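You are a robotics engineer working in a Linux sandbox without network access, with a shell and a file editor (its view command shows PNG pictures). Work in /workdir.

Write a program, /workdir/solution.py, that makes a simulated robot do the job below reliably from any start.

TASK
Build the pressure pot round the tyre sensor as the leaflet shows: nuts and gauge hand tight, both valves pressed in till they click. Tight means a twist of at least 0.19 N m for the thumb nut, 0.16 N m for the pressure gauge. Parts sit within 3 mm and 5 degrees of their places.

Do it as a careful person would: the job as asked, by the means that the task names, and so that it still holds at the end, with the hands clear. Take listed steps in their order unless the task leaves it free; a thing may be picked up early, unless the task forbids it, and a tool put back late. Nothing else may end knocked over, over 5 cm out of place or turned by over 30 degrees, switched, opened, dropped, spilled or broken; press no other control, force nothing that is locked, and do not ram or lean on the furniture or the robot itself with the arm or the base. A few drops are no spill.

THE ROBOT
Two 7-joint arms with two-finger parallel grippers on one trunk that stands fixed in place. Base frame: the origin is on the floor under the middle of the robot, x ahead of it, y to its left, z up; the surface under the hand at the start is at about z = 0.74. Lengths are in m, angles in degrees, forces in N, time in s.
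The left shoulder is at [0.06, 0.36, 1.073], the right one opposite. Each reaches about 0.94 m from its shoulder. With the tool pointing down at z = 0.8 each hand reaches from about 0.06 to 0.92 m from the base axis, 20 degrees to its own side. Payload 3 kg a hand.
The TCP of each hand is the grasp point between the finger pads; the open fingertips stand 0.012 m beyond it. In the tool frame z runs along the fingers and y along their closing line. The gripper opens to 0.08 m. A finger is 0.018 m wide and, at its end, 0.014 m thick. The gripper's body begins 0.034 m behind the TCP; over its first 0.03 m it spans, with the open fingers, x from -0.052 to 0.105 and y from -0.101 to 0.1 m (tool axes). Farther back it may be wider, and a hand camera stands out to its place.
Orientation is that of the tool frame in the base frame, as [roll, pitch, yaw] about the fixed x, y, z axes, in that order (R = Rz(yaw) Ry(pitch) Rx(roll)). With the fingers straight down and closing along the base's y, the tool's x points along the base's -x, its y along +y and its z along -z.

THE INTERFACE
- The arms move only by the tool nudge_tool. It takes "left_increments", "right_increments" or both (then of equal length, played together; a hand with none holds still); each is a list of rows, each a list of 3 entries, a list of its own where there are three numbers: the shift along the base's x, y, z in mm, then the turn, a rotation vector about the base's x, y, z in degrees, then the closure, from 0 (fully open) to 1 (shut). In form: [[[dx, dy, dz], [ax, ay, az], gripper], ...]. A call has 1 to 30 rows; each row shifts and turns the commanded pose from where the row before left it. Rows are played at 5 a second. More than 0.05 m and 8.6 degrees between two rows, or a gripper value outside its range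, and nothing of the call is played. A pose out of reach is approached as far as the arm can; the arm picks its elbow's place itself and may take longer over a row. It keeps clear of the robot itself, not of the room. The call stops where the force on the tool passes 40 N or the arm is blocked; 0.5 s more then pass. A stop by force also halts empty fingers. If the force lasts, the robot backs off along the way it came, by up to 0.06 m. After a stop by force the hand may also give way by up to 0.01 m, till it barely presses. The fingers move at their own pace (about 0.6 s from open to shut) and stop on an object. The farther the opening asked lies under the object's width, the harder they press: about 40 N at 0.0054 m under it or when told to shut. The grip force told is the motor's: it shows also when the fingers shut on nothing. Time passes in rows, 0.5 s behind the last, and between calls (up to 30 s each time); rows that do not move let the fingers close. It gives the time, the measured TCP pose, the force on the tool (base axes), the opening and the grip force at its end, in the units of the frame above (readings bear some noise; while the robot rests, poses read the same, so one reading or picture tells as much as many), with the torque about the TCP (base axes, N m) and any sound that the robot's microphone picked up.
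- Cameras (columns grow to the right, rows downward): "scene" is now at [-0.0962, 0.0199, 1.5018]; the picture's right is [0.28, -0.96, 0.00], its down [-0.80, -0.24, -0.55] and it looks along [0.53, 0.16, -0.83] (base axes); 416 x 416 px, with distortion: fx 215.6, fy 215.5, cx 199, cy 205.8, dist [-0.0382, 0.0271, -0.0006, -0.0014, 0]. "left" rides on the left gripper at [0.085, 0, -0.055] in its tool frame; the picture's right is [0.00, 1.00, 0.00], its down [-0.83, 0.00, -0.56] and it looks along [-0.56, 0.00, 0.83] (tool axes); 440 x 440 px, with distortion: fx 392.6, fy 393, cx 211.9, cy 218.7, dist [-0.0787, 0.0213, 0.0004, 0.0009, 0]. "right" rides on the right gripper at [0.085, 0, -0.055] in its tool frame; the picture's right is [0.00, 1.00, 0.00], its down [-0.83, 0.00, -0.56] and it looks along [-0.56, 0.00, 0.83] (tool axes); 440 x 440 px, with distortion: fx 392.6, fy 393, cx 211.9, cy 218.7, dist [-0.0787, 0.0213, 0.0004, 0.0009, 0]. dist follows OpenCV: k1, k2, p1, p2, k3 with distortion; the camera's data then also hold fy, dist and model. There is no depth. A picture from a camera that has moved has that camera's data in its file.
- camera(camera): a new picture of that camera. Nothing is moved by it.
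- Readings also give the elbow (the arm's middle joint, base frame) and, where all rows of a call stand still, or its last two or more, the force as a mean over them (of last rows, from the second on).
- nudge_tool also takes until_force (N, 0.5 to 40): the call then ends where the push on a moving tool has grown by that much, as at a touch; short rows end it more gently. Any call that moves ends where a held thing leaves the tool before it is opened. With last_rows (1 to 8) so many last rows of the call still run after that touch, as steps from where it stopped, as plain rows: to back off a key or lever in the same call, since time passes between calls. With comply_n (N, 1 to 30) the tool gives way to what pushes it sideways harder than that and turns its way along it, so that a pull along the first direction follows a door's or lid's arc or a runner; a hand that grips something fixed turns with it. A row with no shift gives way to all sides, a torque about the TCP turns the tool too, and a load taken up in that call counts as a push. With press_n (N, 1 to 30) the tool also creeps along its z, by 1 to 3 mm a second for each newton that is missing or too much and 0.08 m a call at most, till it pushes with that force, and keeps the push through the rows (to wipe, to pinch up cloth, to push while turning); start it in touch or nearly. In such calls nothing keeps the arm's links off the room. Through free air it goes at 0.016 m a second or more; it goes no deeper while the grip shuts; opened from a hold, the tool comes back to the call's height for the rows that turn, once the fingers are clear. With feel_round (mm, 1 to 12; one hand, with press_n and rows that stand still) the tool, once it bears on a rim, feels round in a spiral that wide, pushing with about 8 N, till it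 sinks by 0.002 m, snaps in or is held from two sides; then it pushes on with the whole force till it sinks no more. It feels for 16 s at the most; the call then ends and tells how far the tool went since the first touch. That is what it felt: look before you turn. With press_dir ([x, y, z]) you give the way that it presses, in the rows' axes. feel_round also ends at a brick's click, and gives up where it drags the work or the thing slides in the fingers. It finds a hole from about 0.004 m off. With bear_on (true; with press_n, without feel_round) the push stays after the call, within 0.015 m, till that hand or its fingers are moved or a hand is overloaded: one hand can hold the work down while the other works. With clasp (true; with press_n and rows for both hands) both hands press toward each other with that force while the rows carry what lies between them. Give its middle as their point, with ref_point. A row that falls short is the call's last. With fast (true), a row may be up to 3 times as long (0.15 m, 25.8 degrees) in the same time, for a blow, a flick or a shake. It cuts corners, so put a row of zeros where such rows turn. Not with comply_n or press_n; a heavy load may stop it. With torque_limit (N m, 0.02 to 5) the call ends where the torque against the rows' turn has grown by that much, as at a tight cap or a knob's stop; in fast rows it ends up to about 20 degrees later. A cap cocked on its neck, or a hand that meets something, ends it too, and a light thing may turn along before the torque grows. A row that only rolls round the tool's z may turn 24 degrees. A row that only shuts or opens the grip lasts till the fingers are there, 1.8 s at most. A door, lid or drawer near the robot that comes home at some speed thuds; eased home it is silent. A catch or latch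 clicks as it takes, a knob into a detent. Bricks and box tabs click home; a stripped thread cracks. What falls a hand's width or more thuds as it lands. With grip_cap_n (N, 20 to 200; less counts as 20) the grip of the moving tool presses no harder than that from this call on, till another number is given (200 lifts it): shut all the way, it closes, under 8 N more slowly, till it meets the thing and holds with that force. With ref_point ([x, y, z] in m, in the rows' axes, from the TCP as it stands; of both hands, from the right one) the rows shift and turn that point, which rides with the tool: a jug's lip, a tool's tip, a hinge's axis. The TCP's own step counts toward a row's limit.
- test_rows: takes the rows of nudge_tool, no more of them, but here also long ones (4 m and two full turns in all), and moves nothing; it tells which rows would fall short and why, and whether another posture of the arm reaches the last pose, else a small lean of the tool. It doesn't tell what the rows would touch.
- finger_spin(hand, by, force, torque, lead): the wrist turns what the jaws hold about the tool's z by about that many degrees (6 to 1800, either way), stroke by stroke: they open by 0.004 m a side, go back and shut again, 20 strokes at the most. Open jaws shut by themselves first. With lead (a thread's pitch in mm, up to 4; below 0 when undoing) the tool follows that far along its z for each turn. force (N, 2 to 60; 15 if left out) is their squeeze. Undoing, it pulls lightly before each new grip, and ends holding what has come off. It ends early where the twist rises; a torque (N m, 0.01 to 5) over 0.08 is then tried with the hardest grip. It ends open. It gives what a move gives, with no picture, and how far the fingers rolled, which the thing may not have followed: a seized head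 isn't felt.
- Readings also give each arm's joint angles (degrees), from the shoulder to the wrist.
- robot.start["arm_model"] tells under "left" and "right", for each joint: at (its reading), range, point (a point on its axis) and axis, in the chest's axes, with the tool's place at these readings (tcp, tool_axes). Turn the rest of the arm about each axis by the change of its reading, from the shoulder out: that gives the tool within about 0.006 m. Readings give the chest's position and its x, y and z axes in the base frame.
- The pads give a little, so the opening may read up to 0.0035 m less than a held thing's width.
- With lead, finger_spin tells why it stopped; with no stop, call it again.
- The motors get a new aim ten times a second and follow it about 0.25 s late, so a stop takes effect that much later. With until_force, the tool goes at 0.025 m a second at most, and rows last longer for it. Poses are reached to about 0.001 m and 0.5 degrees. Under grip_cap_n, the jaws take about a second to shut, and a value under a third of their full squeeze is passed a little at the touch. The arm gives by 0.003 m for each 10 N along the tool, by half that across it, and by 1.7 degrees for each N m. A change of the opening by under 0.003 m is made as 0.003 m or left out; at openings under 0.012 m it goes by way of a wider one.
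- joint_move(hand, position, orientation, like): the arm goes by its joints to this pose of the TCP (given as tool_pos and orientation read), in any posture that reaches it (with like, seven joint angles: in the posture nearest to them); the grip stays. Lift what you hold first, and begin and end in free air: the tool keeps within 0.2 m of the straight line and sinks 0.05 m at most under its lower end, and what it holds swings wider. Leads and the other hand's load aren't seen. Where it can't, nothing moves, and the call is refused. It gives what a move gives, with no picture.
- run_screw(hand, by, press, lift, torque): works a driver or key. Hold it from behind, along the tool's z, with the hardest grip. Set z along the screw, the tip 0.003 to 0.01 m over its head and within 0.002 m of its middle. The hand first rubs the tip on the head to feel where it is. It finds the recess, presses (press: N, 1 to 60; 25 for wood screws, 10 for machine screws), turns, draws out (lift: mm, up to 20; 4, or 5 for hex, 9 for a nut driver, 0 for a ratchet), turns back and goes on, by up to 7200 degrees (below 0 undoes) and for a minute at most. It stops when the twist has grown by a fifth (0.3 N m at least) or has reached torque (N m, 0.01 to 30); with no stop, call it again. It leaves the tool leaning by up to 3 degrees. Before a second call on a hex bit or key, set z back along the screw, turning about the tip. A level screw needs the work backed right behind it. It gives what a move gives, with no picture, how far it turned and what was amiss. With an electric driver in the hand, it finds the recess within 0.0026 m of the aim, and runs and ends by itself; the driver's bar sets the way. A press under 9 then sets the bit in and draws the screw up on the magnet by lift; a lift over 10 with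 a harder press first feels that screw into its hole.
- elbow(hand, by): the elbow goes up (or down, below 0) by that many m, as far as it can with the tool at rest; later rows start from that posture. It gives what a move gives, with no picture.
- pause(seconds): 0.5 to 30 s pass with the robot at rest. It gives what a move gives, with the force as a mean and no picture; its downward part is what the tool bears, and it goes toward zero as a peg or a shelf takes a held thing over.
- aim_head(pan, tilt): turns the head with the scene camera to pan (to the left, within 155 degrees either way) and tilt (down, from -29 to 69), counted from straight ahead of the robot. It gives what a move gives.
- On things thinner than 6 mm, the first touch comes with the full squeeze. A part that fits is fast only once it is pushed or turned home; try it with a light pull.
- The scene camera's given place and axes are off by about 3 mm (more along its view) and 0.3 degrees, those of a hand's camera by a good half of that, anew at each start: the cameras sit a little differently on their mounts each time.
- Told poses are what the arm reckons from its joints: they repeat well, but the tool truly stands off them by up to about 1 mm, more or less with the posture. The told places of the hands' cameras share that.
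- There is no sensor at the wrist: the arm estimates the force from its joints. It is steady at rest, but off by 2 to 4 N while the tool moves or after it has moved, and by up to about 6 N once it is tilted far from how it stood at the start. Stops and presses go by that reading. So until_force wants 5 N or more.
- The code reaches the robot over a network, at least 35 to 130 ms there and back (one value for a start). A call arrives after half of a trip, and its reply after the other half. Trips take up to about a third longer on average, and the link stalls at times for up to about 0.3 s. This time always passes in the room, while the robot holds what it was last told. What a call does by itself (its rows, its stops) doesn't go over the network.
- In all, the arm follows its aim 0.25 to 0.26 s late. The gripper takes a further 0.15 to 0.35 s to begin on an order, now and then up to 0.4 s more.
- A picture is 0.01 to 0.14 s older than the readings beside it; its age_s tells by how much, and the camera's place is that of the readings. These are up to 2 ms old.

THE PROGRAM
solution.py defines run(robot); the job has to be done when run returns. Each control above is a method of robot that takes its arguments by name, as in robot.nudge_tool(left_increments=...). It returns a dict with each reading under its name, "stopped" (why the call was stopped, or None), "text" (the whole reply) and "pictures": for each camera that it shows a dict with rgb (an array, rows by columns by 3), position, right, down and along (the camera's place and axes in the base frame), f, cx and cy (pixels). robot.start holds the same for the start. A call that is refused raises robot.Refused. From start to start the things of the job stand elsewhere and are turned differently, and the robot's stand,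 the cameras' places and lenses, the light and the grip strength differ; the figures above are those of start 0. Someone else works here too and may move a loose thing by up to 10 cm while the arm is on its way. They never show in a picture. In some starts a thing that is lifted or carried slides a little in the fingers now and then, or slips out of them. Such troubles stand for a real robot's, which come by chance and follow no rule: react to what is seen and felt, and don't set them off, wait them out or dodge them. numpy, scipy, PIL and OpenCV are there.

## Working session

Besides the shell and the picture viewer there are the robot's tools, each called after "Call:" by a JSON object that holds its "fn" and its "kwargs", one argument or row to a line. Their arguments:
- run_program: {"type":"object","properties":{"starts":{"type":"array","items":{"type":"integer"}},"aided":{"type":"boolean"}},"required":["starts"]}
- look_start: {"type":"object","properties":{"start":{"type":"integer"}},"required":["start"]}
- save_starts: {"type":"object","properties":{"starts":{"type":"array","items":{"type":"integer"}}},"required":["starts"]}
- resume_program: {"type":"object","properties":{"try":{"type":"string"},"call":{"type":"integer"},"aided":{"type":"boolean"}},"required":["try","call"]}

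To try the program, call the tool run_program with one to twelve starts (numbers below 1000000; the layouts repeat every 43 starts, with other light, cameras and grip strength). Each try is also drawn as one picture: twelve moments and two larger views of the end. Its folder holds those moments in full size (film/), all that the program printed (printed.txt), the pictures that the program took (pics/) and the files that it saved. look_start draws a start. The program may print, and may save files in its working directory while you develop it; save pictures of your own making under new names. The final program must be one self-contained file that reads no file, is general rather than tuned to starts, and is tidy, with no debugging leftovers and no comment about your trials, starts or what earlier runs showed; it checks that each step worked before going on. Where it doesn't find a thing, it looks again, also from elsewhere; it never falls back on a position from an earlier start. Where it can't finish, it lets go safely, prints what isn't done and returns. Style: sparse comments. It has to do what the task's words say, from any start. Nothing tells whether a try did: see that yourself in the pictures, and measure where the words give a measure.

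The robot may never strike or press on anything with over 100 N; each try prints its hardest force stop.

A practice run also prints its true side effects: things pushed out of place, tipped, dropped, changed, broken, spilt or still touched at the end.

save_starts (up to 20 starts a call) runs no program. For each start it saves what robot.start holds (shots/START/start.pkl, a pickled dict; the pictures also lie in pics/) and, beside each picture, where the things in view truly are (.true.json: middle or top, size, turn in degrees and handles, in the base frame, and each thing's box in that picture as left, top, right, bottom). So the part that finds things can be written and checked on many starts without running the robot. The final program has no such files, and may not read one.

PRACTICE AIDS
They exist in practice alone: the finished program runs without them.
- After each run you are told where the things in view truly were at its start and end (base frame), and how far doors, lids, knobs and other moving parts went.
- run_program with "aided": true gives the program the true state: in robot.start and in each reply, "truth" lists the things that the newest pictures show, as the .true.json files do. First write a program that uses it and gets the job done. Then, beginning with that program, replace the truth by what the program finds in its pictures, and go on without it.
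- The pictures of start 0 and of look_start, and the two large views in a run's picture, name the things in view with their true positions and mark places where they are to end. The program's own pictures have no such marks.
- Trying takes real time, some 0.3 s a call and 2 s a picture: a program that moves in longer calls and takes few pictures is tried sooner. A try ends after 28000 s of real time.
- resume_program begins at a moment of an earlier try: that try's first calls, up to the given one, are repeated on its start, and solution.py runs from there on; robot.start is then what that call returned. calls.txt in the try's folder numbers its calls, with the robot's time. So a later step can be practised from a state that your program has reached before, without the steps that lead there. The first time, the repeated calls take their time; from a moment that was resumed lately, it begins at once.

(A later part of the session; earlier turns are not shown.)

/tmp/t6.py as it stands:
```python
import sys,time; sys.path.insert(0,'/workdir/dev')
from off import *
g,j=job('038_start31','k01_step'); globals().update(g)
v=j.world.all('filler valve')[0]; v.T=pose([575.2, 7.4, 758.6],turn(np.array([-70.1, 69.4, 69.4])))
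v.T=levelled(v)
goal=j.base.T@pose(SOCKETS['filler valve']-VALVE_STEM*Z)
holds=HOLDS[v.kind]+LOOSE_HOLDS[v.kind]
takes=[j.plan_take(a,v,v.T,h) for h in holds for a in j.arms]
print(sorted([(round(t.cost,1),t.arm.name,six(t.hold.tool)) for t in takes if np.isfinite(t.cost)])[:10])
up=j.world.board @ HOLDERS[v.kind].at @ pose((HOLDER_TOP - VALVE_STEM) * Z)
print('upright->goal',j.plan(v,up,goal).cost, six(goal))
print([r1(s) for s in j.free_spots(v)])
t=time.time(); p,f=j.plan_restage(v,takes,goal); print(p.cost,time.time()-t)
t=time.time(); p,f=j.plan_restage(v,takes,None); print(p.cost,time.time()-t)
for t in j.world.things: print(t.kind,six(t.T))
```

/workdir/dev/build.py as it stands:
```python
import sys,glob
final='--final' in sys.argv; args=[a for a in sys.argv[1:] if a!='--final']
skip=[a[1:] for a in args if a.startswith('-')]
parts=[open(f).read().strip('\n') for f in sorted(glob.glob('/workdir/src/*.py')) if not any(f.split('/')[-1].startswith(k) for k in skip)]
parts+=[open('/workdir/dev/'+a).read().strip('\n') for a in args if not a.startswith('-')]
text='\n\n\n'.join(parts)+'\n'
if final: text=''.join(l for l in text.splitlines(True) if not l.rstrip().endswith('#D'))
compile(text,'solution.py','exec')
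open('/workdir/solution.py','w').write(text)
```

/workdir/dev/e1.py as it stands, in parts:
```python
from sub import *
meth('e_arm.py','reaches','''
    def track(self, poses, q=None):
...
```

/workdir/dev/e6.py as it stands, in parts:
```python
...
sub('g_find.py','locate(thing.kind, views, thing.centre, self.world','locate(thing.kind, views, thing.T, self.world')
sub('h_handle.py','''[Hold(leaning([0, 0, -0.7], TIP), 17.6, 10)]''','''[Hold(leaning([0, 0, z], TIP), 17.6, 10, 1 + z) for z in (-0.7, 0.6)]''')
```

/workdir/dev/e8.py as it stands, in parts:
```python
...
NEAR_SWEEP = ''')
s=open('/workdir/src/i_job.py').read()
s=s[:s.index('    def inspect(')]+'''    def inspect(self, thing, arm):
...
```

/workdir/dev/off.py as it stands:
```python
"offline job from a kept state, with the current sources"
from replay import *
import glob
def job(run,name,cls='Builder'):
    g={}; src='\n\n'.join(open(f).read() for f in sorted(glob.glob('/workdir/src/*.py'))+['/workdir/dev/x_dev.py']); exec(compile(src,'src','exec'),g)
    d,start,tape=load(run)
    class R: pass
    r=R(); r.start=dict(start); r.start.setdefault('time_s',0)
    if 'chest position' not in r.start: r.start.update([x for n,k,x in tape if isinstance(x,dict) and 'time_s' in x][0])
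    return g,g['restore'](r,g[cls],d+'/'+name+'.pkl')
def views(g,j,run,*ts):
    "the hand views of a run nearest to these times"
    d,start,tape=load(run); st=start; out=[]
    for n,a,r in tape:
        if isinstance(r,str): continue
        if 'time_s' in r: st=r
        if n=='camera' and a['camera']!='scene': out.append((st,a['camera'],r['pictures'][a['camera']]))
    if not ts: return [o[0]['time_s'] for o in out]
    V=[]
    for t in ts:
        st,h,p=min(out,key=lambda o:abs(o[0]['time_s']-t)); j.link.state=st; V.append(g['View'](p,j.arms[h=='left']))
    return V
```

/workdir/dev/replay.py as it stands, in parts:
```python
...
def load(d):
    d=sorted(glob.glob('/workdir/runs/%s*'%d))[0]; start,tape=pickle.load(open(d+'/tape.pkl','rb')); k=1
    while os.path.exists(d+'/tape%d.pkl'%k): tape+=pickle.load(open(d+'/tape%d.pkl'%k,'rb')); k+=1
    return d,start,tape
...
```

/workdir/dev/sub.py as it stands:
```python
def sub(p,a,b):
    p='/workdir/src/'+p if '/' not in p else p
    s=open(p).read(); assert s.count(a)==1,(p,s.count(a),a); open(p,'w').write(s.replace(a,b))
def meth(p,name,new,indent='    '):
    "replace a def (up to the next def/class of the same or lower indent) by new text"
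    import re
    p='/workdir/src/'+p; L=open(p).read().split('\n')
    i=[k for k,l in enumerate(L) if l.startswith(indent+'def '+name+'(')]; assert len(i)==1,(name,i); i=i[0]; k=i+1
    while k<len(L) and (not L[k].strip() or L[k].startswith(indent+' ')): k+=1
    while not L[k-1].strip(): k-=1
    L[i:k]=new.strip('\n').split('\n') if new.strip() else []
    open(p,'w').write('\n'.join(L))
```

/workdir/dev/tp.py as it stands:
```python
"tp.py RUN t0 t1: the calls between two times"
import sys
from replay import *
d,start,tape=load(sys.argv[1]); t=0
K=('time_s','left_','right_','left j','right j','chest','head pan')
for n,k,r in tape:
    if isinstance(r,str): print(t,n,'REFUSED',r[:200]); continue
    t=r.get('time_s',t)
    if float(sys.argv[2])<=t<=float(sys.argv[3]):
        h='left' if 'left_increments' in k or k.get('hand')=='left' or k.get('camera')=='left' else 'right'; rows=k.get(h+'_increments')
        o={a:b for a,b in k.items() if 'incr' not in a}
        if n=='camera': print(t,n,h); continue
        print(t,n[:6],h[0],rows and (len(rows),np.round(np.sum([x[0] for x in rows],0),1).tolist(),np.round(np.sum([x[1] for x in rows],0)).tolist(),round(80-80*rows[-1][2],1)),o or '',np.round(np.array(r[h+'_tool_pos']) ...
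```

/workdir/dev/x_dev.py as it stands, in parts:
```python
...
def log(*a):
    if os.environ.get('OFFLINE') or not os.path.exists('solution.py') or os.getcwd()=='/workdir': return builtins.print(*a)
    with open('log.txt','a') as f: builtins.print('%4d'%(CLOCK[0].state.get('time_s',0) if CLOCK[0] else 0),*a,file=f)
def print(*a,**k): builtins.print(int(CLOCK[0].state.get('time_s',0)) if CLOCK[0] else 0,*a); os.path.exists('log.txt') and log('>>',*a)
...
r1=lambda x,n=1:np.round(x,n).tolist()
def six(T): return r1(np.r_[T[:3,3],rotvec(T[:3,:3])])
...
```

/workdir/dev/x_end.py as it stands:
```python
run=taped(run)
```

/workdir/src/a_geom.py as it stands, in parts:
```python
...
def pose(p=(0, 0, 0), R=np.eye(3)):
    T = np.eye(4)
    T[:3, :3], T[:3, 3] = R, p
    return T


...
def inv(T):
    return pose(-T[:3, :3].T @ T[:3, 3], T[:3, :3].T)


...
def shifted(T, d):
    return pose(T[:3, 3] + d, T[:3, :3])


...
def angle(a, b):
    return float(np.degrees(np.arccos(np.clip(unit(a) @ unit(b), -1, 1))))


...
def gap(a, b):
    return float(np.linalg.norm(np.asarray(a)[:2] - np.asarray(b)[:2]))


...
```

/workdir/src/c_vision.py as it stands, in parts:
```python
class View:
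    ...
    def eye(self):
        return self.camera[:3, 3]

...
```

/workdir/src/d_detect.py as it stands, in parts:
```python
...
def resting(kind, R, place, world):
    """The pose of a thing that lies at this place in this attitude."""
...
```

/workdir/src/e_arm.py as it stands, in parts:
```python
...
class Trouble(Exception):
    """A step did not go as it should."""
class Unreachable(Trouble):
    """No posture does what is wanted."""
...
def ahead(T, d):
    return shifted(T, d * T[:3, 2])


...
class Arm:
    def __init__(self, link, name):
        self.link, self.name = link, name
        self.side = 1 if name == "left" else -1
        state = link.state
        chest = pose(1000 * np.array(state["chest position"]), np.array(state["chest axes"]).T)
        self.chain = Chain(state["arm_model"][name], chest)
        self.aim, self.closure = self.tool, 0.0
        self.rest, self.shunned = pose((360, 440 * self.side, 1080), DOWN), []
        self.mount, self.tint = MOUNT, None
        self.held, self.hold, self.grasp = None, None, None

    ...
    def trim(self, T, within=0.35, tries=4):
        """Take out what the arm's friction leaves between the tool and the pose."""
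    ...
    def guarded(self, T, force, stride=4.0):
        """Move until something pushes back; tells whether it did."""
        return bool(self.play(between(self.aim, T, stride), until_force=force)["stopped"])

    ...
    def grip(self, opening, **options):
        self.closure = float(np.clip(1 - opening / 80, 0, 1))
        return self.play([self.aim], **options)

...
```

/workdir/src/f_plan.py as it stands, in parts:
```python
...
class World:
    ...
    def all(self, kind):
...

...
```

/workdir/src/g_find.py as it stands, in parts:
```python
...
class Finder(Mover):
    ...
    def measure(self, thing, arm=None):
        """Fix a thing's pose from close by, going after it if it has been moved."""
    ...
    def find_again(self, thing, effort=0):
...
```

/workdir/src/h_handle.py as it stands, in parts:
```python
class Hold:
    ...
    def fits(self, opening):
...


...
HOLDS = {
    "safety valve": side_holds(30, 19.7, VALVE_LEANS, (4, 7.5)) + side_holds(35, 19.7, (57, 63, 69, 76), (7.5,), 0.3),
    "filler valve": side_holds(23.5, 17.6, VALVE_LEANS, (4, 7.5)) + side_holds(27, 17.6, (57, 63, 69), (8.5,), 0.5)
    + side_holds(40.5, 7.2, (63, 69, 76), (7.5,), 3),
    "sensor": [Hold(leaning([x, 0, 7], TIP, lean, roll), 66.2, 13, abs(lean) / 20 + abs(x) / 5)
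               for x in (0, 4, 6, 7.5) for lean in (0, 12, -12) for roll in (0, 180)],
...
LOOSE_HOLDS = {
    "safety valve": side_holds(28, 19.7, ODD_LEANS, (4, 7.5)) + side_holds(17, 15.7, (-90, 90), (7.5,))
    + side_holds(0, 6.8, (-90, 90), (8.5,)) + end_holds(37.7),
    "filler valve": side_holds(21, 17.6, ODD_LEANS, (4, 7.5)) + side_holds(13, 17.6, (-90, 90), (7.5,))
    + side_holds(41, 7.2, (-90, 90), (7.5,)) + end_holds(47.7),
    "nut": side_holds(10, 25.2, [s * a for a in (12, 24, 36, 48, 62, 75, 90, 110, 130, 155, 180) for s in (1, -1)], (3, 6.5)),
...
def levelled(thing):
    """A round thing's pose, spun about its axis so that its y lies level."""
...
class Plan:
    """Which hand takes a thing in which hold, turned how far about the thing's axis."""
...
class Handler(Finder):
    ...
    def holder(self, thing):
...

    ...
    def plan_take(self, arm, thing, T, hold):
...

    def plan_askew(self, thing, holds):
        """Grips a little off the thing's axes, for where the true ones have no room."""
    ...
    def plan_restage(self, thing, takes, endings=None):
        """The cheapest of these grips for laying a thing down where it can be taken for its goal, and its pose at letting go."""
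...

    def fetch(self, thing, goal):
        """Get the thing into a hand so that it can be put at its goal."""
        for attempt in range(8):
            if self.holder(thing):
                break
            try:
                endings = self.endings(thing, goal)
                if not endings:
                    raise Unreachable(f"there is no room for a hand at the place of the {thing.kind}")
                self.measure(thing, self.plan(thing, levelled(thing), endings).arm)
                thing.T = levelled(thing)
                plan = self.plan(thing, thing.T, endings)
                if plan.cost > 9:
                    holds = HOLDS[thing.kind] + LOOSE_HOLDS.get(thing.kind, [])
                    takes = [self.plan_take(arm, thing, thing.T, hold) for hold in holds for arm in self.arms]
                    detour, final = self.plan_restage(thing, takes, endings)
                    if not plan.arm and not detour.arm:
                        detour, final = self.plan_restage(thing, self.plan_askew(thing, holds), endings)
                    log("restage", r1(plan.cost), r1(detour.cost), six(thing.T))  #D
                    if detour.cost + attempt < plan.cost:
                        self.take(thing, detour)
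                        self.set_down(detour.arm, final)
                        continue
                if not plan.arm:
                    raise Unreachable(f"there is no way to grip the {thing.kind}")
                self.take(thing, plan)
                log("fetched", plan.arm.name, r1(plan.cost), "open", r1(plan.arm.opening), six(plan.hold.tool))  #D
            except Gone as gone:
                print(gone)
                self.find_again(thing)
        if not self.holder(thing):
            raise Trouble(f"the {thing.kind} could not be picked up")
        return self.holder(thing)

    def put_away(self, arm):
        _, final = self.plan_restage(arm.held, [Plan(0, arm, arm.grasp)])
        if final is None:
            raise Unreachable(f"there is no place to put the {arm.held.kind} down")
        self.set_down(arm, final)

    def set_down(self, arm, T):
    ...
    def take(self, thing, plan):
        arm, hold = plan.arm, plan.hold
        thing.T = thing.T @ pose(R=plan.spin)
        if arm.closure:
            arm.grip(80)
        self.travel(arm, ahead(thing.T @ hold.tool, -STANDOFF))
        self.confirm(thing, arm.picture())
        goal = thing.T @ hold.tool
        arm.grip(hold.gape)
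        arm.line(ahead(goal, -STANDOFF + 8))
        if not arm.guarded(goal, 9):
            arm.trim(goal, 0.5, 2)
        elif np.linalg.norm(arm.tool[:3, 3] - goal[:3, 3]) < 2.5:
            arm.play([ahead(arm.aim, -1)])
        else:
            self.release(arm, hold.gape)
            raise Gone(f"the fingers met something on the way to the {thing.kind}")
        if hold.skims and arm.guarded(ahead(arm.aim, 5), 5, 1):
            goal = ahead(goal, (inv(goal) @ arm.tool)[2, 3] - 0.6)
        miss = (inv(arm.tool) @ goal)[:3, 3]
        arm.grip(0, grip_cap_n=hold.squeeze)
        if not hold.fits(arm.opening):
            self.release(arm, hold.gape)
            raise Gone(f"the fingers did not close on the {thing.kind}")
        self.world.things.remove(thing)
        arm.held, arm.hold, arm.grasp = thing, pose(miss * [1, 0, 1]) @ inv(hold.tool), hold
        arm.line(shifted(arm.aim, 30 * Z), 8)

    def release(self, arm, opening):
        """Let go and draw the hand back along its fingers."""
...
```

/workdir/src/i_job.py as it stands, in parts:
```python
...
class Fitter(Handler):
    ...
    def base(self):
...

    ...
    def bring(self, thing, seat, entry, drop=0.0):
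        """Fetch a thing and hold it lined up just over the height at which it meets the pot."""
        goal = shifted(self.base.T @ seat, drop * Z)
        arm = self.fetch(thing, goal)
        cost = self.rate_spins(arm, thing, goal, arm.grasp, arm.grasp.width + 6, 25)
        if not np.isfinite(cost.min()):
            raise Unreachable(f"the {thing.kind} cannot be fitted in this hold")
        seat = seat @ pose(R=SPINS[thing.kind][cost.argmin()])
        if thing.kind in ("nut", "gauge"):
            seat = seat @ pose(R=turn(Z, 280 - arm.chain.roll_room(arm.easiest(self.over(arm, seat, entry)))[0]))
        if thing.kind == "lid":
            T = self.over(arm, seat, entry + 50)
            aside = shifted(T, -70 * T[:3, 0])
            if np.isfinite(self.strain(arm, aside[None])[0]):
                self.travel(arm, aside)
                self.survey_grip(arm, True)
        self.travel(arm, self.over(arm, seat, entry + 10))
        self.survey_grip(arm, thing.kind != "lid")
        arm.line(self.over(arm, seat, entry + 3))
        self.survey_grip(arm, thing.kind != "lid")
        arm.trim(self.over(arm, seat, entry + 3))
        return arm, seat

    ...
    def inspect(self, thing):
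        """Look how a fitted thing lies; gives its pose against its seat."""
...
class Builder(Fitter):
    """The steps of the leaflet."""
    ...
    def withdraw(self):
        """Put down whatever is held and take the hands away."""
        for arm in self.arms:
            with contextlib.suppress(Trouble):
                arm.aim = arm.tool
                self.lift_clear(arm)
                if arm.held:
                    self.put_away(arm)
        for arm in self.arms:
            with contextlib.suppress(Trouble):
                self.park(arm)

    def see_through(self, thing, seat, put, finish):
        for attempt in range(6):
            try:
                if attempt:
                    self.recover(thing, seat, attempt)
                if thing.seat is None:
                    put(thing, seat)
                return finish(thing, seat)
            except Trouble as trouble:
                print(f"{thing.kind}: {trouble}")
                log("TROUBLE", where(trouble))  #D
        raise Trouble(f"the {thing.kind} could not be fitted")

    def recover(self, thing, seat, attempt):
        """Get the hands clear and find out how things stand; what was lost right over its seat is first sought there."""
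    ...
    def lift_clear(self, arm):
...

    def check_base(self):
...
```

```bash
cd /workdir/dev; cat > /tmp/e5.py <<'EOF'
from sub import *
sub('h_handle.py','''        if not arm.guarded(goal, 9):
            arm.trim(goal, 0.5, 2)''','''        if not (arm.guarded(ahead(goal, -4), 9) or arm.guarded(goal, 9, 1.2)):
            arm.trim(goal, 0.5, 2)''')
meth('h_handle.py','fetch','''    def fetch(self, thing, goal):
        """Get the thing into a hand so that it can be put at its goal."""
        endings = self.endings(thing, goal)
        if not endings:
            raise Unreachable(f"there is no room for a hand at the place of the {thing.kind}")
        for attempt in range(9):
            arm = self.holder(thing)
            if arm and any(end.arm is arm and end.hold is arm.grasp for end in endings) and arm.mishaps < 2:
                return arm
            if arm:
                self.put_away(arm, endings)
            try:
                self.pick_up(thing, endings, attempt)
            except Gone as gone:
                print(gone)
                self.find_again(thing)
        raise Trouble(f"the {thing.kind} could not be picked up")

    def pick_up(self, thing, endings, impatience):
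        """Take a thing for one of these endings, or else lay it down again in a better way."""
        self.measure(thing, self.plan(thing, levelled(thing), endings).arm)
        thing.T = levelled(thing)
        plan = self.plan(thing, thing.T, endings)
        if plan.cost > 9:
            holds = HOLDS[thing.kind] + LOOSE_HOLDS.get(thing.kind, [])
            takes = [self.plan_take(arm, thing, thing.T, hold) for hold in holds for arm in self.arms]
            detour, final = self.plan_restage(thing, takes, endings)
            if not plan.arm and not detour.arm:
                takes += self.plan_askew(thing, holds)
                detour, final = self.plan_restage(thing, takes, endings)
            if not plan.arm and not detour.arm:
                detour, final = self.plan_restage(thing, takes)
            log("restage", r1(plan.cost), r1(detour.cost), six(thing.T))  #D
            if detour.cost + impatience < plan.cost:
                self.take(thing, detour)
                return self.set_down(detour.arm, final)
        if not plan.arm:
            raise Unreachable(f"there is no way to grip the {thing.kind}")
        self.take(thing, plan)
        log("fetched", plan.arm.name, r1(plan.cost), "open", r1(plan.arm.opening), six(plan.hold.tool))  #D
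''')
meth('h_handle.py','put_away','''    def put_away(self, arm, endings=None):
        for aims in (endings, None):
            _, final = self.plan_restage(arm.held, [Plan(0, arm, arm.grasp)], aims)
            if final is not None:
                return self.set_down(arm, final)
        raise Unreachable(f"there is no place to put the {arm.held.kind} down")
''')
sub('h_handle.py','''arm.held, arm.hold, arm.grasp = thing, pose(miss * [1, 0, 1]) @ inv(hold.tool), hold''','''arm.held, arm.hold, arm.grasp, arm.mishaps = thing, pose(miss * [1, 0, 1]) @ inv(hold.tool), hold, 0''')
sub('e_arm.py','self.held, self.hold, self.grasp = None, None, None','self.held, self.hold, self.grasp, self.mishaps = None, None, None, 0')
meth('i_job.py','recover','''    def recover(self, thing, seat):
        """Get the hands clear and find out how things stand; what was lost right over its seat is first sought there."""
        lost = False
        for arm in self.arms:
            arm.aim, arm.mishaps = arm.tool, arm.mishaps + 1
            if arm.held and not arm.grasp.fits(arm.opening):
                self.release(arm, min(arm.opening + 8, 80))
                lost = True
            with contextlib.suppress(Unreachable):
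                self.lift_clear(arm)
        if lost and gap(thing.T[:3, 3], (self.base.T @ seat)[:3, 3]) < 4:
            thing.seat, thing.T = seat, self.base.T @ seat
        elif lost:
            thing.T = resting(thing.kind, np.eye(3), thing.centre, self.world)
            self.find_again(thing)
        self.check_base()
''')
sub('i_job.py','self.recover(thing, seat, attempt)','self.recover(thing, seat)')
sub('i_job.py','''        for attempt in range(6):
            try:
                if attempt:''','''        for attempt in range(8):
            try:
                if attempt:''')
sub('i_job.py','''        if not np.isfinite(cost.min()):
            raise Unreachable(f"the {thing.kind} cannot be fitted in this hold")
''','')
EOF
PYTHONPATH=. python3 /tmp/e5.py; ls -d ../runs/*/k00_step.pkl | sed 's/.*runs.//; s/.k00.*//' | tr '\n' ' '; cat x_epi.py
```

```text
018_start1 025_start1 026_start1 027_start1 032_start44 032_start45 032_start48 032_start51 034_start87 034_start88 034_start91 034_start95 035_start1 035_start3 035_start91 035_start95 037_start24 037_start3 037_start31 037_start6 038_start10 038_start13 038_start25 038_start3 038_start30 038_start31 038_start4 038_start7 039_start18 039_start31 039_start37 039_start38 def epilogue(j):
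    global TWIST_MARGIN
    STROKES['nut']=6; TWIST_MARGIN=-0.18
    for t in j.fitted:
        if t.kind=='nut': j.tighten(t,t.seat)
```

```bash
cd /workdir/dev; cat > x_fast.py <<'EOF'
def _run_down(self, arm, thing):
    arm.grip(HOLDS[thing.kind][0].width + 8); self.release(arm, HOLDS[thing.kind][0].width + 8)
def _check(self, thing, seat):
    thing.seat = shifted(thing.seat, 3 * Z); off = self.inspect(thing)
    if np.linalg.norm(off[:2, 3]) > 3 or angle(off[:3, 2], Z) > 8:
        thing.seat = None
        raise Trouble(f"the {thing.kind} is not on its thread")
    thing.seat = shifted(thing.seat, off[2, 3] * Z); thing.T = self.base.T @ thing.seat
Builder.run_down=_run_down; Builder.check_thread=_check
_steps=Builder.steps
Builder.steps=lambda j:[s for s in _steps(j) if s[3]!=j.tighten]
CAP[:]=[1500,2200]
EOF
sed -i 's/global TWIST_MARGIN/pass/; s/TWIST_MARGIN=-0.18/TWIST_MARGINS["nut"]=-0.18/' x_epi.py
python3 build.py x_dev.py x_fast.py x_end.py; cd ..; sed -i 's/^goal=j.base/goal0=goal=j.base/' /tmp/t6.py; cat > /tmp/t12.py <<'EOF'
import sys,time; sys.path.insert(0,'/workdir/dev')
from off import *
g,j=job('039_start37','k02_step'); globals().update(g)
v=j.world.all('sensor')[0]; E=j.endings(v,j.base.T@pose((-6,0,26.5))); p=j.plan(v,v.T,E); print(len(E),p.cost,p.arm.name)
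EOF
OFFLINE=1 python3 /tmp/t12.py
```

```text
0 REPLAY OFF right [-268.6, 283.1, 17.2, 0.0, 0.0, -0.0]
0 REPLAY OFF left [162.4, -132.5, -148.1, 0.1, -0.0, 164.9]
0 8 5.941567118344276 right
```

Call:
{"fn": "run_program", "kwargs": {
  "starts": [37,41,16,22],
  "aided": true
}}

```text
start 37: the program ran to its end; ended at 1512 s after 919 calls; force stops 0; side effects: none; picture: runs/040_start37/film.png
truly, at the start (base frame, m): pot base middle [0.509, 0.151, 0.804], turned -90.0 degrees; sealed tyre sensor middle [0.353, 0.304, 0.764], turned 120.0 degrees; rubber seal middle [0.604, 0.48, 0.761], turned -90.0 degrees; pot tube middle [0.599, 0.335, 0.778], turned -90.0 degrees; rubber seal middle [0.454, 0.481, 0.761], turned -90.0 degrees; pot lid middle [0.606, -0.04, 0.773], turned -90.0 degrees; thumb nut middle [0.338, -0.214, 0.752], turned 95.0 degrees; pressure gauge middle [0.546, -0.223, 0.771], turned -12.0 degrees; filler valve middle [0.49, -0.213, 0.76], turned 61.0 degrees; safety valve middle [0.409, -0.156, 0.76], turned 12.0 degrees; pressure pot leaflet middle [0.831, 0.16, 0.873], turned -86.0 degrees; beige parts board middle [0.519, 0.15, 0.753], turned -90.0 degrees
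truly, at the end (base frame, m): pot base middle [0.509, 0.151, 0.804], turned -90.0 degrees; pot tube middle [0.518, 0.151, 0.799], turned -103.0 degrees; rubber seal middle [0.518, 0.151, 0.769], turned -150.0 degrees; pot lid middle [0.515, 0.144, 0.846], turned 150.0 degrees; thumb nut middle [0.338, -0.214, 0.752], turned 95.0 degrees; thumb nut middle [0.363, 0.186, 0.758], turned -149.0 degrees; thumb nut middle [0.427, -0.221, 0.758], turned 61.0 degrees; pressure gauge middle [0.546, -0.223, 0.771], turned -12.0 degrees; filler valve middle [0.44, 0.206, 0.793], turned 101.0 degrees
307 sensor: the right hand did not get there: None
350 sensor: the right hand did not get there: None
352 sensor: the right hand did not get there: None
354 sensor: the right hand did not get there: None
356 sensor: the right hand did not get there: None
358 sensor: the right hand did not get there: None
413 sensor: the sensor slipped out of the fingers
787 washer: the washer slipped out of the fingers
871 washer: the washer is nowhere to be seen
969 washer: the washer is nowhere to be seen
1072 washer: the washer is nowhere to be seen
1190 washer: the washer is nowhere to be seen
1296 washer: the washer is nowhere to be seen
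1401 washer: the washer is nowhere to be seen
1509 washer: the washer is nowhere to be seen
1509 Stopped: the washer could not be fitted.
1512 Not done: washer, washer, nut, nut, nut, gauge.

start 41: the program ran to its end; ended at 1717 s after 1074 calls; force stops 0; side effects: none; picture: runs/040_start41/film.png
truly, at the start (base frame, m): pot base middle [0.655, 0.04, 0.804], turned -90.0 degrees; sealed tyre sensor middle [0.498, 0.1, 0.764], turned -131.0 degrees; rubber seal middle [0.75, 0.37, 0.761], turned -90.0 degrees; pot tube middle [0.745, 0.225, 0.778], turned -90.0 degrees; rubber seal middle [0.6, 0.37, 0.761], turned -90.0 degrees; pot lid middle [0.753, -0.15, 0.773], turned -90.0 degrees; thick washer middle [0.63, -0.11, 0.76], turned -90.0 degrees; thick washer middle [0.63, -0.165, 0.76], turned -90.0 degrees; thick washer middle [0.63, -0.22, 0.76], turned -90.0 degrees; thumb nut middle [0.527, -0.051, 0.758], turned 113.0 degrees; thumb nut middle [0.541, -0.117, 0.758], turned -23.0 degrees; thumb nut middle [0.574, -0.317, 0.758], turned 96.0 degrees; pressure gauge middle [0.695, -0.335, 0.771], turned -82.0 degrees; filler valve middle [0.663, -0.122, 0.76], turned -11.0 degrees; safety valve middle [0.537, -0.28, 0.76], turned -44.0 degrees; beige parts board middle [0.665, 0.04, 0.753], turned -90.0 degrees
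truly, at the end (base frame, m): pot base middle [0.632, 0.054, 0.804], turned -77.0 degrees; sealed tyre sensor middle [0.654, 0.058, 0.79], turned -78.0 degrees; rubber seal middle [0.64, 0.057, 0.829], turned 6.0 degrees; pot tube middle [0.64, 0.056, 0.799], turned 14.0 degrees; rubber seal middle [0.641, 0.057, 0.769], turned 104.0 degrees; pot lid middle [0.636, 0.062, 0.846], turned 43.0 degrees; thick washer middle [0.599, 0.101, 0.841], turned -133.0 degrees; thumb nut middle [0.6, 0.101, 0.856], turned 91.0 degrees; pressure gauge middle [0.641, 0.056, 0.872], turned -121.0 degrees; filler valve middle [0.553, 0.093, 0.793], turned 123.0 degrees
475 seal: the seal slipped out of the fingers
574 lid: the lid slipped out of the fingers
1122 gauge: the gauge does not take to its thread
1130 gauge: the gauge slipped out of the fingers
1219 gauge: the gauge is nowhere to be seen
1319 gauge: the base is nowhere to be seen
1415 gauge: the base is nowhere to be seen
1515 gauge: the base is nowhere to be seen
1616 gauge: the base is nowhere to be seen
1712 gauge: the base is nowhere to be seen
1712 Stopped: the gauge could not be fitted.
1717 Not done: gauge.

start 16: the program ran to its end; ended at 1875 s after 1180 calls; force stops 0; side effects: none; picture: runs/040_start16/film.png
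truly, at the start (base frame, m): pot base middle [0.558, 0.143, 0.804], turned -90.0 degrees; sealed tyre sensor middle [0.462, 0.35, 0.764], turned -137.0 degrees; rubber seal middle [0.651, 0.473, 0.761], turned -90.0 degrees; pot tube middle [0.647, 0.328, 0.778], turned -90.0 degrees; rubber seal middle [0.501, 0.473, 0.761], turned -90.0 degrees; pot lid middle [0.656, -0.047, 0.773], turned -90.0 degrees; thick washer middle [0.533, -0.007, 0.76], turned -90.0 degrees; thick washer middle [0.533, -0.062, 0.76], turned -90.0 degrees; thick washer middle [0.533, -0.117, 0.76], turned -90.0 degrees; thumb nut middle [0.392, -0.145, 0.752], turned -98.0 degrees; thumb nut middle [0.392, 0.214, 0.75], turned 91.0 degrees; thumb nut middle [0.405, -0.015, 0.758], turned -145.0 degrees; pressure gauge middle [0.663, -0.187, 0.776], turned -90.0 degrees; filler valve middle [0.486, -0.211, 0.76], turned -31.0 degrees; safety valve middle [0.395, 0.096, 0.756], turned -171.0 degrees; beige parts board middle [0.567, 0.143, 0.753], turned -90.0 degrees
truly, at the end (base frame, m): pot base middle [0.492, 0.142, 0.804], turned -46.0 degrees; pot tube middle [0.499, 0.149, 0.799], turned -94.0 degrees; rubber seal middle [0.499, 0.149, 0.769], turned -106.0 degrees; pot lid middle [0.505, 0.154, 0.846], turned -46.0 degrees; thumb nut middle [0.514, 0.089, 0.856], turned 179.0 degrees; thumb nut middle [0.543, 0.191, 0.856], turned -90.0 degrees; thumb nut middle [0.441, 0.165, 0.856], turned 176.0 degrees; pressure gauge middle [0.499, 0.149, 0.872], turned -98.0 degrees; filler valve middle [0.405, 0.133, 0.793], turned -164.0 degrees; safety valve middle [0.481, 0.054, 0.788], turned -129.0 degrees
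1037 gauge: the gauge does not take to its thread
1043 gauge: the gauge slipped out of the fingers
1374 gauge: the base could not be made out
1476 gauge: the gauge is nowhere to be seen
1574 gauge: the gauge is nowhere to be seen
1674 gauge: the gauge is nowhere to be seen
1772 gauge: the gauge is nowhere to be seen
1871 gauge: the gauge is nowhere to be seen
1871 Stopped: the gauge could not be fitted.
1874 Not done: gauge.

start 22: the program ran to its end; ended at 1659 s after 1004 calls; force stops 0; side effects: none; picture: runs/040_start22/film.png
truly, at the start (base frame, m): pot base middle [0.556, 0.14, 0.804], turned -90.0 degrees; sealed tyre sensor middle [0.39, 0.207, 0.761], turned 157.0 degrees; rubber seal middle [0.65, 0.47, 0.761], turned -90.0 degrees; pot tube middle [0.552, 0.324, 0.778], turned 57.0 degrees; rubber seal middle [0.5, 0.47, 0.761], turned -90.0 degrees; pot lid middle [0.653, -0.05, 0.773], turned -90.0 degrees; thick washer middle [0.53, -0.01, 0.76], turned -90.0 degrees; thick washer middle [0.53, -0.065, 0.76], turned -90.0 degrees; thick washer middle [0.53, -0.12, 0.76], turned -90.0 degrees; thumb nut middle [0.422, 0.298, 0.758], turned -63.0 degrees; thumb nut middle [0.541, -0.27, 0.75], turned 111.0 degrees; pressure gauge middle [0.66, -0.19, 0.776], turned -90.0 degrees; filler valve middle [0.441, -0.042, 0.76], turned -9.0 degrees; safety valve middle [0.473, -0.235, 0.76], turned -106.0 degrees; beige parts board middle [0.565, 0.14, 0.753], turned -90.0 degrees; pressure pot leaflet middle [0.873, 0.164, 0.873], turned -85.0 degrees
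truly, at the end (base frame, m): pot base middle [0.539, 0.136, 0.804], turned -53.0 degrees; pot tube middle [0.546, 0.142, 0.799], turned 81.0 degrees; rubber seal middle [0.546, 0.142, 0.769], turned -112.0 degrees; pot lid middle [0.549, 0.134, 0.846], turned -173.0 degrees; thumb nut middle [0.491, 0.166, 0.856], turned 23.0 degrees; thumb nut middle [0.554, 0.081, 0.856], turned -163.0 degrees; pressure gauge middle [0.548, 0.142, 0.872], turned -92.0 degrees; filler valve middle [0.452, 0.139, 0.793], turned -131.0 degrees
1036 gauge: the gauge does not take to its thread
1043 gauge: the gauge slipped out of the fingers
1131 gauge: the gauge is nowhere to be seen
1234 gauge: the base is nowhere to be seen
1338 gauge: the base is nowhere to be seen
1443 gauge: the base is nowhere to be seen
1550 gauge: the base is nowhere to be seen
1654 gauge: the base is nowhere to be seen
1654 Stopped: the gauge could not be fitted.
1658 Not done: gauge.
```

```bash
cd /workdir/dev; awk '$1>=280 && $1<=460' ../runs/040_start37/log.txt | cut -c1-170 | grep -v versus; awk '$1>=770 && $1<=880' ../runs/040_start37/log.txt | cut -c1-170; python3 tp.py 040_start37 296 352 | cut -c1-300;  python3 tp.py 040_start37 783 800 | cut -c1-300
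```

```text
 284 touch [1.6, 0.7, 6.6] [0.5, -1.5, 1.7]
 289 heard snap
 289 push 2 16.6 6 [0.3, -0.0, 2.0] [1.8, -1.4, 13.9]
 293 STEP 2 sensor
 306 short [-9.8, -2.6, 1.5, -2.7, 5.1, 4.0] None
 306 short [-9.8, -2.7, 1.5, -2.7, 5.1, 4.1] None
 307 short [-9.8, -2.7, 1.6, -2.7, 5.1, 4.1] None
 307 >> sensor: the right hand did not get there: None
 307 TROUBLE follow < travel < look < two_views < measure
 308 short [-0.1, -1.6, 31.0, 0.0, 0.0, -0.0] None
 318 base 0.77 [-0.1, -0.1, 0.3, -0.0, 0.1, 0.0]
 334 measure sensor 0.69 0.65 [369.8, 312.7, 751.2, 0.6, -0.3, -149.8]
 338 confirm 0.51 1.8 0.65
 349 fetched right 5.9 open 66.0 [7.5, 0.0, 19.0, 180.0, -0.0, 0.0]
 350 short [-157.5, -157.4, -25.5, -0.3, 0.5, 150.1] None
 350 >> sensor: the right hand did not get there: None
 350 TROUBLE follow < travel < bring < put_sensor < see_through
 351 short [-0.4, 0.5, 68.4, -0.0, 0.0, 0.0] None
 352 short [155.9, 58.5, 221.2, 18.2, -30.8, -57.8] None
 352 >> sensor: the right hand did not get there: None
 352 TROUBLE follow < travel < look < two_views < check_base
 353 short [-0.2, 0.5, 68.3, -0.0, 0.0, 0.0] None
 354 short [19.6, 214.6, 116.7, 0.4, -21.8, 0.3] None
 354 >> sensor: the right hand did not get there: None
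 354 TROUBLE follow < travel < look < two_views < check_base
 355 short [-0.2, 0.5, 68.3, -0.0, 0.0, 0.0] None
 356 short [156.4, -56.4, 221.5, 27.0, -26.8, -86.8] None
 356 >> sensor: the right hand did not get there: None
 356 TROUBLE follow < travel < look < two_views < check_base
 357 short [-0.2, 0.5, 68.3, -0.0, 0.0, 0.0] None
 358 short [-199.3, 55.7, -18.1, -26.4, -26.2, 86.8] None
 358 >> sensor: the right hand did not get there: None
 358 TROUBLE follow < travel < look < two_views < check_base
 359 short [-0.3, 0.6, 68.3, -0.0, 0.0, 0.0] None
 365 base 0.62 [0.3, -0.5, -0.3, 0.0, -0.0, -0.1]
 373 grip 0.58 [0.3, -0.1, -0.2, 0.2, -0.7, -0.1] 66.0
 389 jump [-4.0, -60.0, -12.0, 164.0, -11.0, 76.0, -7.0] [-3.0, -60.0, -13.0, 164.0, -12.0, 76.0, -7.0] [0.1, 0.2, -0.1, 0.1, -0.2, 0.3] 
 396 measure sensor 0.76 0.62 [395.8, -25.0, 750.9, -0.2, -0.5, 30.4]
 401 confirm 0.69 1.8 0.69
 413 >> sensor: the sensor slipped out of the fingers
 413 TROUBLE check_hold < play < follow < line < take
 428 base 0.69 [-0.0, 0.9, -0.5, 0.0, -0.1, 0.1]
 434 measure sensor 0.81 0.69 [395.5, -25.1, 750.9, 0.5, -0.2, 30.5]
 436 confirm 0.68 1.8 0.71
 447 fetched left 5.3 open 66.0 [7.5, 0.0, 19.0, 180.0, -0.0, 0.0]
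 450 grip 0.39 [-0.4, -0.0, -0.0, -0.0, 0.3, 0.3] 66.0
 450 base 0.58 [0.4, -0.0, 0.6, 0.0, -0.1, -0.0]
 452 grip 0.36 [-0.3, -0.3, 0.2, -0.3, 0.1, -0.4] 66.0
 452 base 0.59 [0.0, 0.3, 0.4, 0.1, -0.1, -0.1]
 458 lower True [0.0, -0.1, 3.6] [0.3, -1.6, 0.6]
 770 measure washer 0.81 0.63 [483.9, 0.5, 758.4, -0.1, 0.0, 0.0]
 770 versus TRUE d=[0.9, -0.5, 0.2] tilt 0/0 yaw -90.0 z 0.76
 773 confirm 0.53 0.5 0.49
 784 fetched right 2.3 open 16.1 [0.0, 0.0, 7.5, 0.0, 180.0, 0.0]
 787 >> washer: the washer slipped out of the fingers
 787 TROUBLE check_hold < play < follow < travel < bring
 871 >> washer: the washer is nowhere to be seen
 871 TROUBLE find_again < recover < see_through
 880 base 0.64 [-0.0, -0.6, -0.1, -0.2, -0.1, 0.1]
299.1 nudge_ l (24, [-81.0, 233.9, 222.1], [-0.0, -0.0, 195.0], 80.0)  [358.5, 439.5, 1081.4] F [0.2, -2.3, 0.0] Tz -0.18 w 79.6 0.1 
303.8 nudge_ r (20, [43.2, 733.2, -228.3], [10.0, 34.0, -28.0], 80.0)  [403.8, 292.5, 851.2] F [-0.6, -1.1, 1.7] Tz -0.32 w 80.1 0.2 
303.8 camera right
306.1 nudge_ r (7, [-59.1, 19.6, 5.0], [-11.0, -39.0, 28.0], 80.0)  [353.9, 310.2, 856.1] F [-0.3, -1.7, 0.9] Tz -0.12 w 80.1 0.0 right hand out of reach, approached as far as the arm can: row 7 (row 7: the arm would meet the other arm; short by 0.009 m and 7.0 degrees)
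306.9 nudge_ r (3, [-9.9, 2.6, 0.6], [-3.0, -5.0, 4.0], 80.0)  [353.9, 310.1, 856.1] F [-0.3, -1.8, 0.9] Tz -0.11 w 80.1 0.0 right hand out of reach, approached as far as the arm can: row 1 (row 1: the arm would meet the other arm; short by 0.003 m and 2.0 degrees)
307.8 nudge_ r (3, [-9.9, 2.7, 0.6], [-3.0, -5.0, 4.0], 80.0)  [353.9, 310.1, 856.0] F [-0.4, -1.8, 0.9] Tz -0.12 w 80.1 0.1 right hand out of reach, approached as far as the arm can: row 1 (row 1: the arm would meet the other arm; short by 0.003 m and 2.0 degrees)
308.6 nudge_ r (4, [0.0, 0.0, 31.0], [0.0, -0.0, -0.0], 80.0)  [353.9, 310.1, 856.0] F [-0.3, -1.7, 0.8] Tz -0.11 w 80.1 0.1 right hand out of reach, approached as far as the arm can: row 1 (row 1: the arm would meet the other arm; short by 0.008 m and 0.0 degrees)
313.6 nudge_ r (20, [6.1, -750.1, 224.0], [-3.0, -0.0, 4.0], 80.0)  [359.4, -440.1, 1079.1] F [1.3, 1.0, 0.0] Tz -0.13 w 80.1 0.1 
316.4 nudge_ l (10, [199.3, -288.1, -147.7], [0.0, 34.0, 0.0], 80.0)  [557.5, 151.2, 932.6] F [-0.3, -1.8, 0.1] Tz -0.11 w 79.6 0.1 
316.4 camera left
318.8 nudge_ l (7, [-98.2, -34.2, -10.5], [10.0, -39.0, 28.0], 80.0)  [459.7, 117.3, 923.0] F [1.0, -0.4, 0.2] Tz -0.08 w 79.6 0.1 
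318.8 camera left
322.9 nudge_ l (10, [-99.8, 323.3, 156.9], [-1.0, 5.0, -30.0], 80.0)  [359.9, 440.0, 1079.4] F [0.4, -2.0, 0.4] Tz -0.03 w 79.6 0.0 
328.3 nudge_ r (20, [43.2, 733.2, -228.3], [10.0, 34.0, -28.0], 80.0)  [404.2, 293.8, 852.6] F [-0.5, -1.3, 0.6] Tz -0.27 w 80.1 0.0 
328.3 camera right
334.7 nudge_ r (23, [-21.4, -2.2, 5.0], [28.0, -54.0, 139.0], 80.0)  [382.3, 292.0, 857.2] F [-0.7, 0.0, 1.4] Tz -0.11 w 80.1 0.0 
334.7 camera right
338.5 nudge_ r (11, [-18.9, 18.0, -41.6], [-6.0, 0.0, -90.0], 80.0)  [363.7, 309.7, 815.6] F [0.8, 0.2, -0.4] Tz -0.07 w 80.1 0.0 
338.5 camera right
339.9 nudge_ r (1, [0.0, 0.0, 0.0], [0.0, 0.0, 0.0], 79.2)  [363.7, 309.7, 815.5] F [0.9, 0.3, -0.6] Tz -0.08 w 80.1 0.0 
340.7 nudge_ r (1, [0.2, 0.0, -8.4], [0.0, 0.0, -0.0], 79.2)  [364.3, 309.9, 806.7] F [0.6, 0.1, 0.4] Tz -0.09 w 80.1 0.0 
343.2 nudge_ r (9, [0.0, -0.0, -33.0], [-0.0, -0.0, 0.0], 79.2) {'until_force': 9} [364.3, 309.7, 773.4] F [-0.3, 0.2, -0.1] Tz -0.17 w 80.1 0.0 
344.6 nudge_ r (4, [0.0, -0.0, -4.0], [-0.0, 0.0, -0.0], 79.2) {'until_force': 9} [364.4, 309.9, 769.5] F [-0.2, 0.0, 0.7] Tz -0.11 w 80.1 0.1 
345.5 nudge_ r (1, [-0.9, -0.6, 0.2], [0.0, -0.0, 0.0], 79.2)  [363.3, 309.8, 769.5] F [-0.2, -0.1, 0.1] Tz -0.1 w 80.1 0.0 
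346.3 nudge_ r (1, [-0.2, -0.5, 0.2], [0.0, 0.0, 0.0], 79.2)  [363.6, 308.7, 769.6] F [-0.4, 0.6, 0.2] Tz -0.12 w 80.1 0.0 
348.1 nudge_ r (1, [0.0, 0.0, 0.0], [0.0, 0.0, 0.0], 0.0) {'grip_cap_n': 200} [363.5, 308.8, 769.6] F [-0.6, 0.5, 0.2] Tz -0.12 w 66.0 31.7 
349.5 nudge_ r (4, [0.0, 0.0, 30.0], [-0.0, -0.0, 0.0], 0.0)  [363.0, 308.3, 799.9] F [0.9, 0.1, -1.1] Tz -0.11 w 66.0 31.7 
350.8 nudge_ r (27, [158.2, -157.0, 12.7], [-0.0, 0.0, 150.0], 0.0)  [362.8, 308.4, 837.9] F [0.3, 0.6, -2.1] Tz -0.21 w 66.0 32.5 right hand out of reach, approached as far as the arm can: row 2 (row 2: the arm would meet the other arm; short by 0.013 m and 0.0 degrees)
351.6 nudge_ r (9, [0.0, 0.0, 68.0], [-0.0, -0.0, 0.0], 0.0)  [362.9, 308.5, 837.5] F [0.3, 0.6, -2.2] Tz -0.23 w 66.0 31.7 right hand out of reach, approached as far as the arm can: row 1 (row 1: the arm would meet the other arm; short by 0.008 m and 0.0 degrees)
784.3 nudge_ r (4, [0.0, 0.0, 30.0], [0.0, -0.0, -0.0], 0.0)  [483.6, 0.0, 796.8] F [2.3, -2.4, -1.7] Tz -0.05 w 16.1 18.9 
787.2 nudge_ r (11, [4.2, 203.6, 81.0], [0.0, -0.0, 45.0], 0.0)  [487.2, 160.7, 901.6] F [1.5, -0.9, -0.9] Tz -0.24 w 0.0 15.2 stopped in row 9 (right hand): the held thing left the tool; the commanded pose is now the measured one
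788.4 nudge_ r (1, [0.0, 0.0, 0.0], [0.0, 0.0, 0.0], 8.0)  [487.1, 160.5, 901.3] F [1.8, -0.7, -1.0] Tz -0.24 w 7.9 0.1 
789.5 nudge_ r (2, [0.1, -0.0, 14.0], [-0.0, -0.0, -0.0], 8.0)  [487.7, 160.8, 915.2] F [1.2, -1.9, -1.3] Tz -0.3 w 7.9 0.0 
790.5 nudge_ r (2, [0.3, -0.0, 31.0], [-0.0, -0.0, -0.0], 8.0)  [487.8, 160.8, 946.2] F [0.1, 0.4, -1.2] Tz -0.13 w 7.9 0.2 
792.2 nudge_ r (1, [0.0, 0.0, 0.0], [0.0, 0.0, 0.0], 80.0) {'grip_cap_n': 200} [487.7, 160.9, 946.2] F [0.0, 0.4, -1.1] Tz -0.09 w 79.9 0.0 
794.8 nudge_ r (6, [-19.7, 33.7, 61.7], [-33.0, -11.0, 23.0], 80.0)  [467.2, 194.4, 1008.4] F [0.0, 0.1, 0.3] Tz -0.2 w 79.9 0.0 
794.8 camera right
798.2 nudge_ r (11, [80.9, -413.3, -48.6], [23.0, 37.0, 55.0], 80.0)  [549.3, -218.8, 960.1] F [0.6, 0.5, 0.1] Tz -0.17 w 79.9 0.0 
798.2 camera right
```

```bash
cd /workdir/dev; cat > tr.py <<'EOF'
"truth of things of a kind over time: tr.py RUN name t0 t1"
import sys
from replay import *
d,start,tape=load(sys.argv[1]); last=None; t=0
for n,a,r in tape:
    if not isinstance(r,dict): continue
    t=r.get('time_s',t); T=r.get('truth'); T=T.get('things',T) if isinstance(T,dict) else T
    if T and float(sys.argv[3])<=t<=float(sys.argv[4]):
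        now=[(x['centre'],x['tilt'],x['yaw']) for x in T if sys.argv[2] in x['name']]
        if now!=last: print(t,n,now)
        last=now
EOF
python3 tr.py 040_start37 washer 783 1000 | cut -c1-220 | head -40
```

```text
784.3 nudge_tool [([0.483, 0.0, 0.792], 14, -97.0), ([0.579, 0.15, 0.841], 0, -135.0)]
787.2 nudge_tool [([0.513, 0.138, 0.861], 180, -64.0), ([0.579, 0.15, 0.841], 0, -135.0)]
798.2 camera [([0.579, 0.15, 0.841], 0, -135.0), ([0.483, -0.109, 0.76], 0, -90.0)]
802.7 camera [([0.513, 0.138, 0.861], 180, -64.0), ([0.579, 0.15, 0.841], 0, -135.0), ([0.483, -0.109, 0.76], 0, -90.0)]
804.9 camera [([0.579, 0.15, 0.841], 0, -135.0), ([0.483, -0.109, 0.76], 0, -90.0)]
813.9 camera [([0.513, 0.138, 0.861], 180, -64.0), ([0.579, 0.15, 0.841], 0, -135.0), ([0.483, -0.109, 0.76], 0, -90.0)]
816.1 camera [([0.483, -0.109, 0.76], 0, -90.0)]
826.8 camera [([0.513, 0.138, 0.861], 180, -64.0), ([0.579, 0.15, 0.841], 0, -135.0), ([0.483, -0.109, 0.76], 0, -90.0)]
828.9 camera [([0.483, -0.109, 0.76], 0, -90.0)]
834.5 camera [([0.579, 0.15, 0.841], 0, -135.0), ([0.483, -0.109, 0.76], 0, -90.0)]
836.5 camera [([0.513, 0.138, 0.861], 180, -64.0), ([0.579, 0.15, 0.841], 0, -135.0), ([0.483, -0.109, 0.76], 0, -90.0)]
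839.4 camera [([0.483, -0.109, 0.76], 0, -90.0)]
857.7 camera []
860.0 camera [([0.579, 0.15, 0.841], 0, -135.0)]
863.3 camera [([0.483, -0.109, 0.76], 0, -90.0)]
869.1 camera []
878.0 camera [([0.513, 0.138, 0.861], 180, -64.0), ([0.579, 0.15, 0.841], 0, -135.0)]
895.7 camera [([0.513, 0.138, 0.861], 180, -64.0), ([0.579, 0.15, 0.841], 0, -135.0), ([0.483, -0.109, 0.76], 0, -90.0)]
909.4 camera [([0.579, 0.15, 0.841], 0, -135.0), ([0.483, -0.109, 0.76], 0, -90.0)]
912.2 camera [([0.513, 0.138, 0.861], 180, -64.0), ([0.579, 0.15, 0.841], 0, -135.0), ([0.483, -0.109, 0.76], 0, -90.0)]
915.1 camera [([0.483, -0.109, 0.76], 0, -90.0)]
927.4 camera [([0.513, 0.138, 0.861], 180, -64.0), ([0.579, 0.15, 0.841], 0, -135.0), ([0.483, -0.109, 0.76], 0, -90.0)]
930.2 camera [([0.483, -0.109, 0.76], 0, -90.0)]
935.6 camera [([0.579, 0.15, 0.841], 0, -135.0), ([0.483, -0.109, 0.76], 0, -90.0)]
937.6 camera [([0.513, 0.138, 0.861], 180, -64.0), ([0.579, 0.15, 0.841], 0, -135.0), ([0.483, -0.109, 0.76], 0, -90.0)]
939.8 camera [([0.483, -0.109, 0.76], 0, -90.0)]
956.9 camera []
959.2 camera [([0.579, 0.15, 0.841], 0, -135.0)]
962.0 camera [([0.483, -0.109, 0.76], 0, -90.0)]
967.1 camera []
976.8 camera [([0.513, 0.138, 0.861], 180, -64.0), ([0.579, 0.15, 0.841], 0, -135.0)]
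995.2 camera [([0.513, 0.138, 0.861], 180, -64.0), ([0.579, 0.15, 0.841], 0, -135.0), ([0.483, -0.109, 0.76], 0, -90.0)]
```

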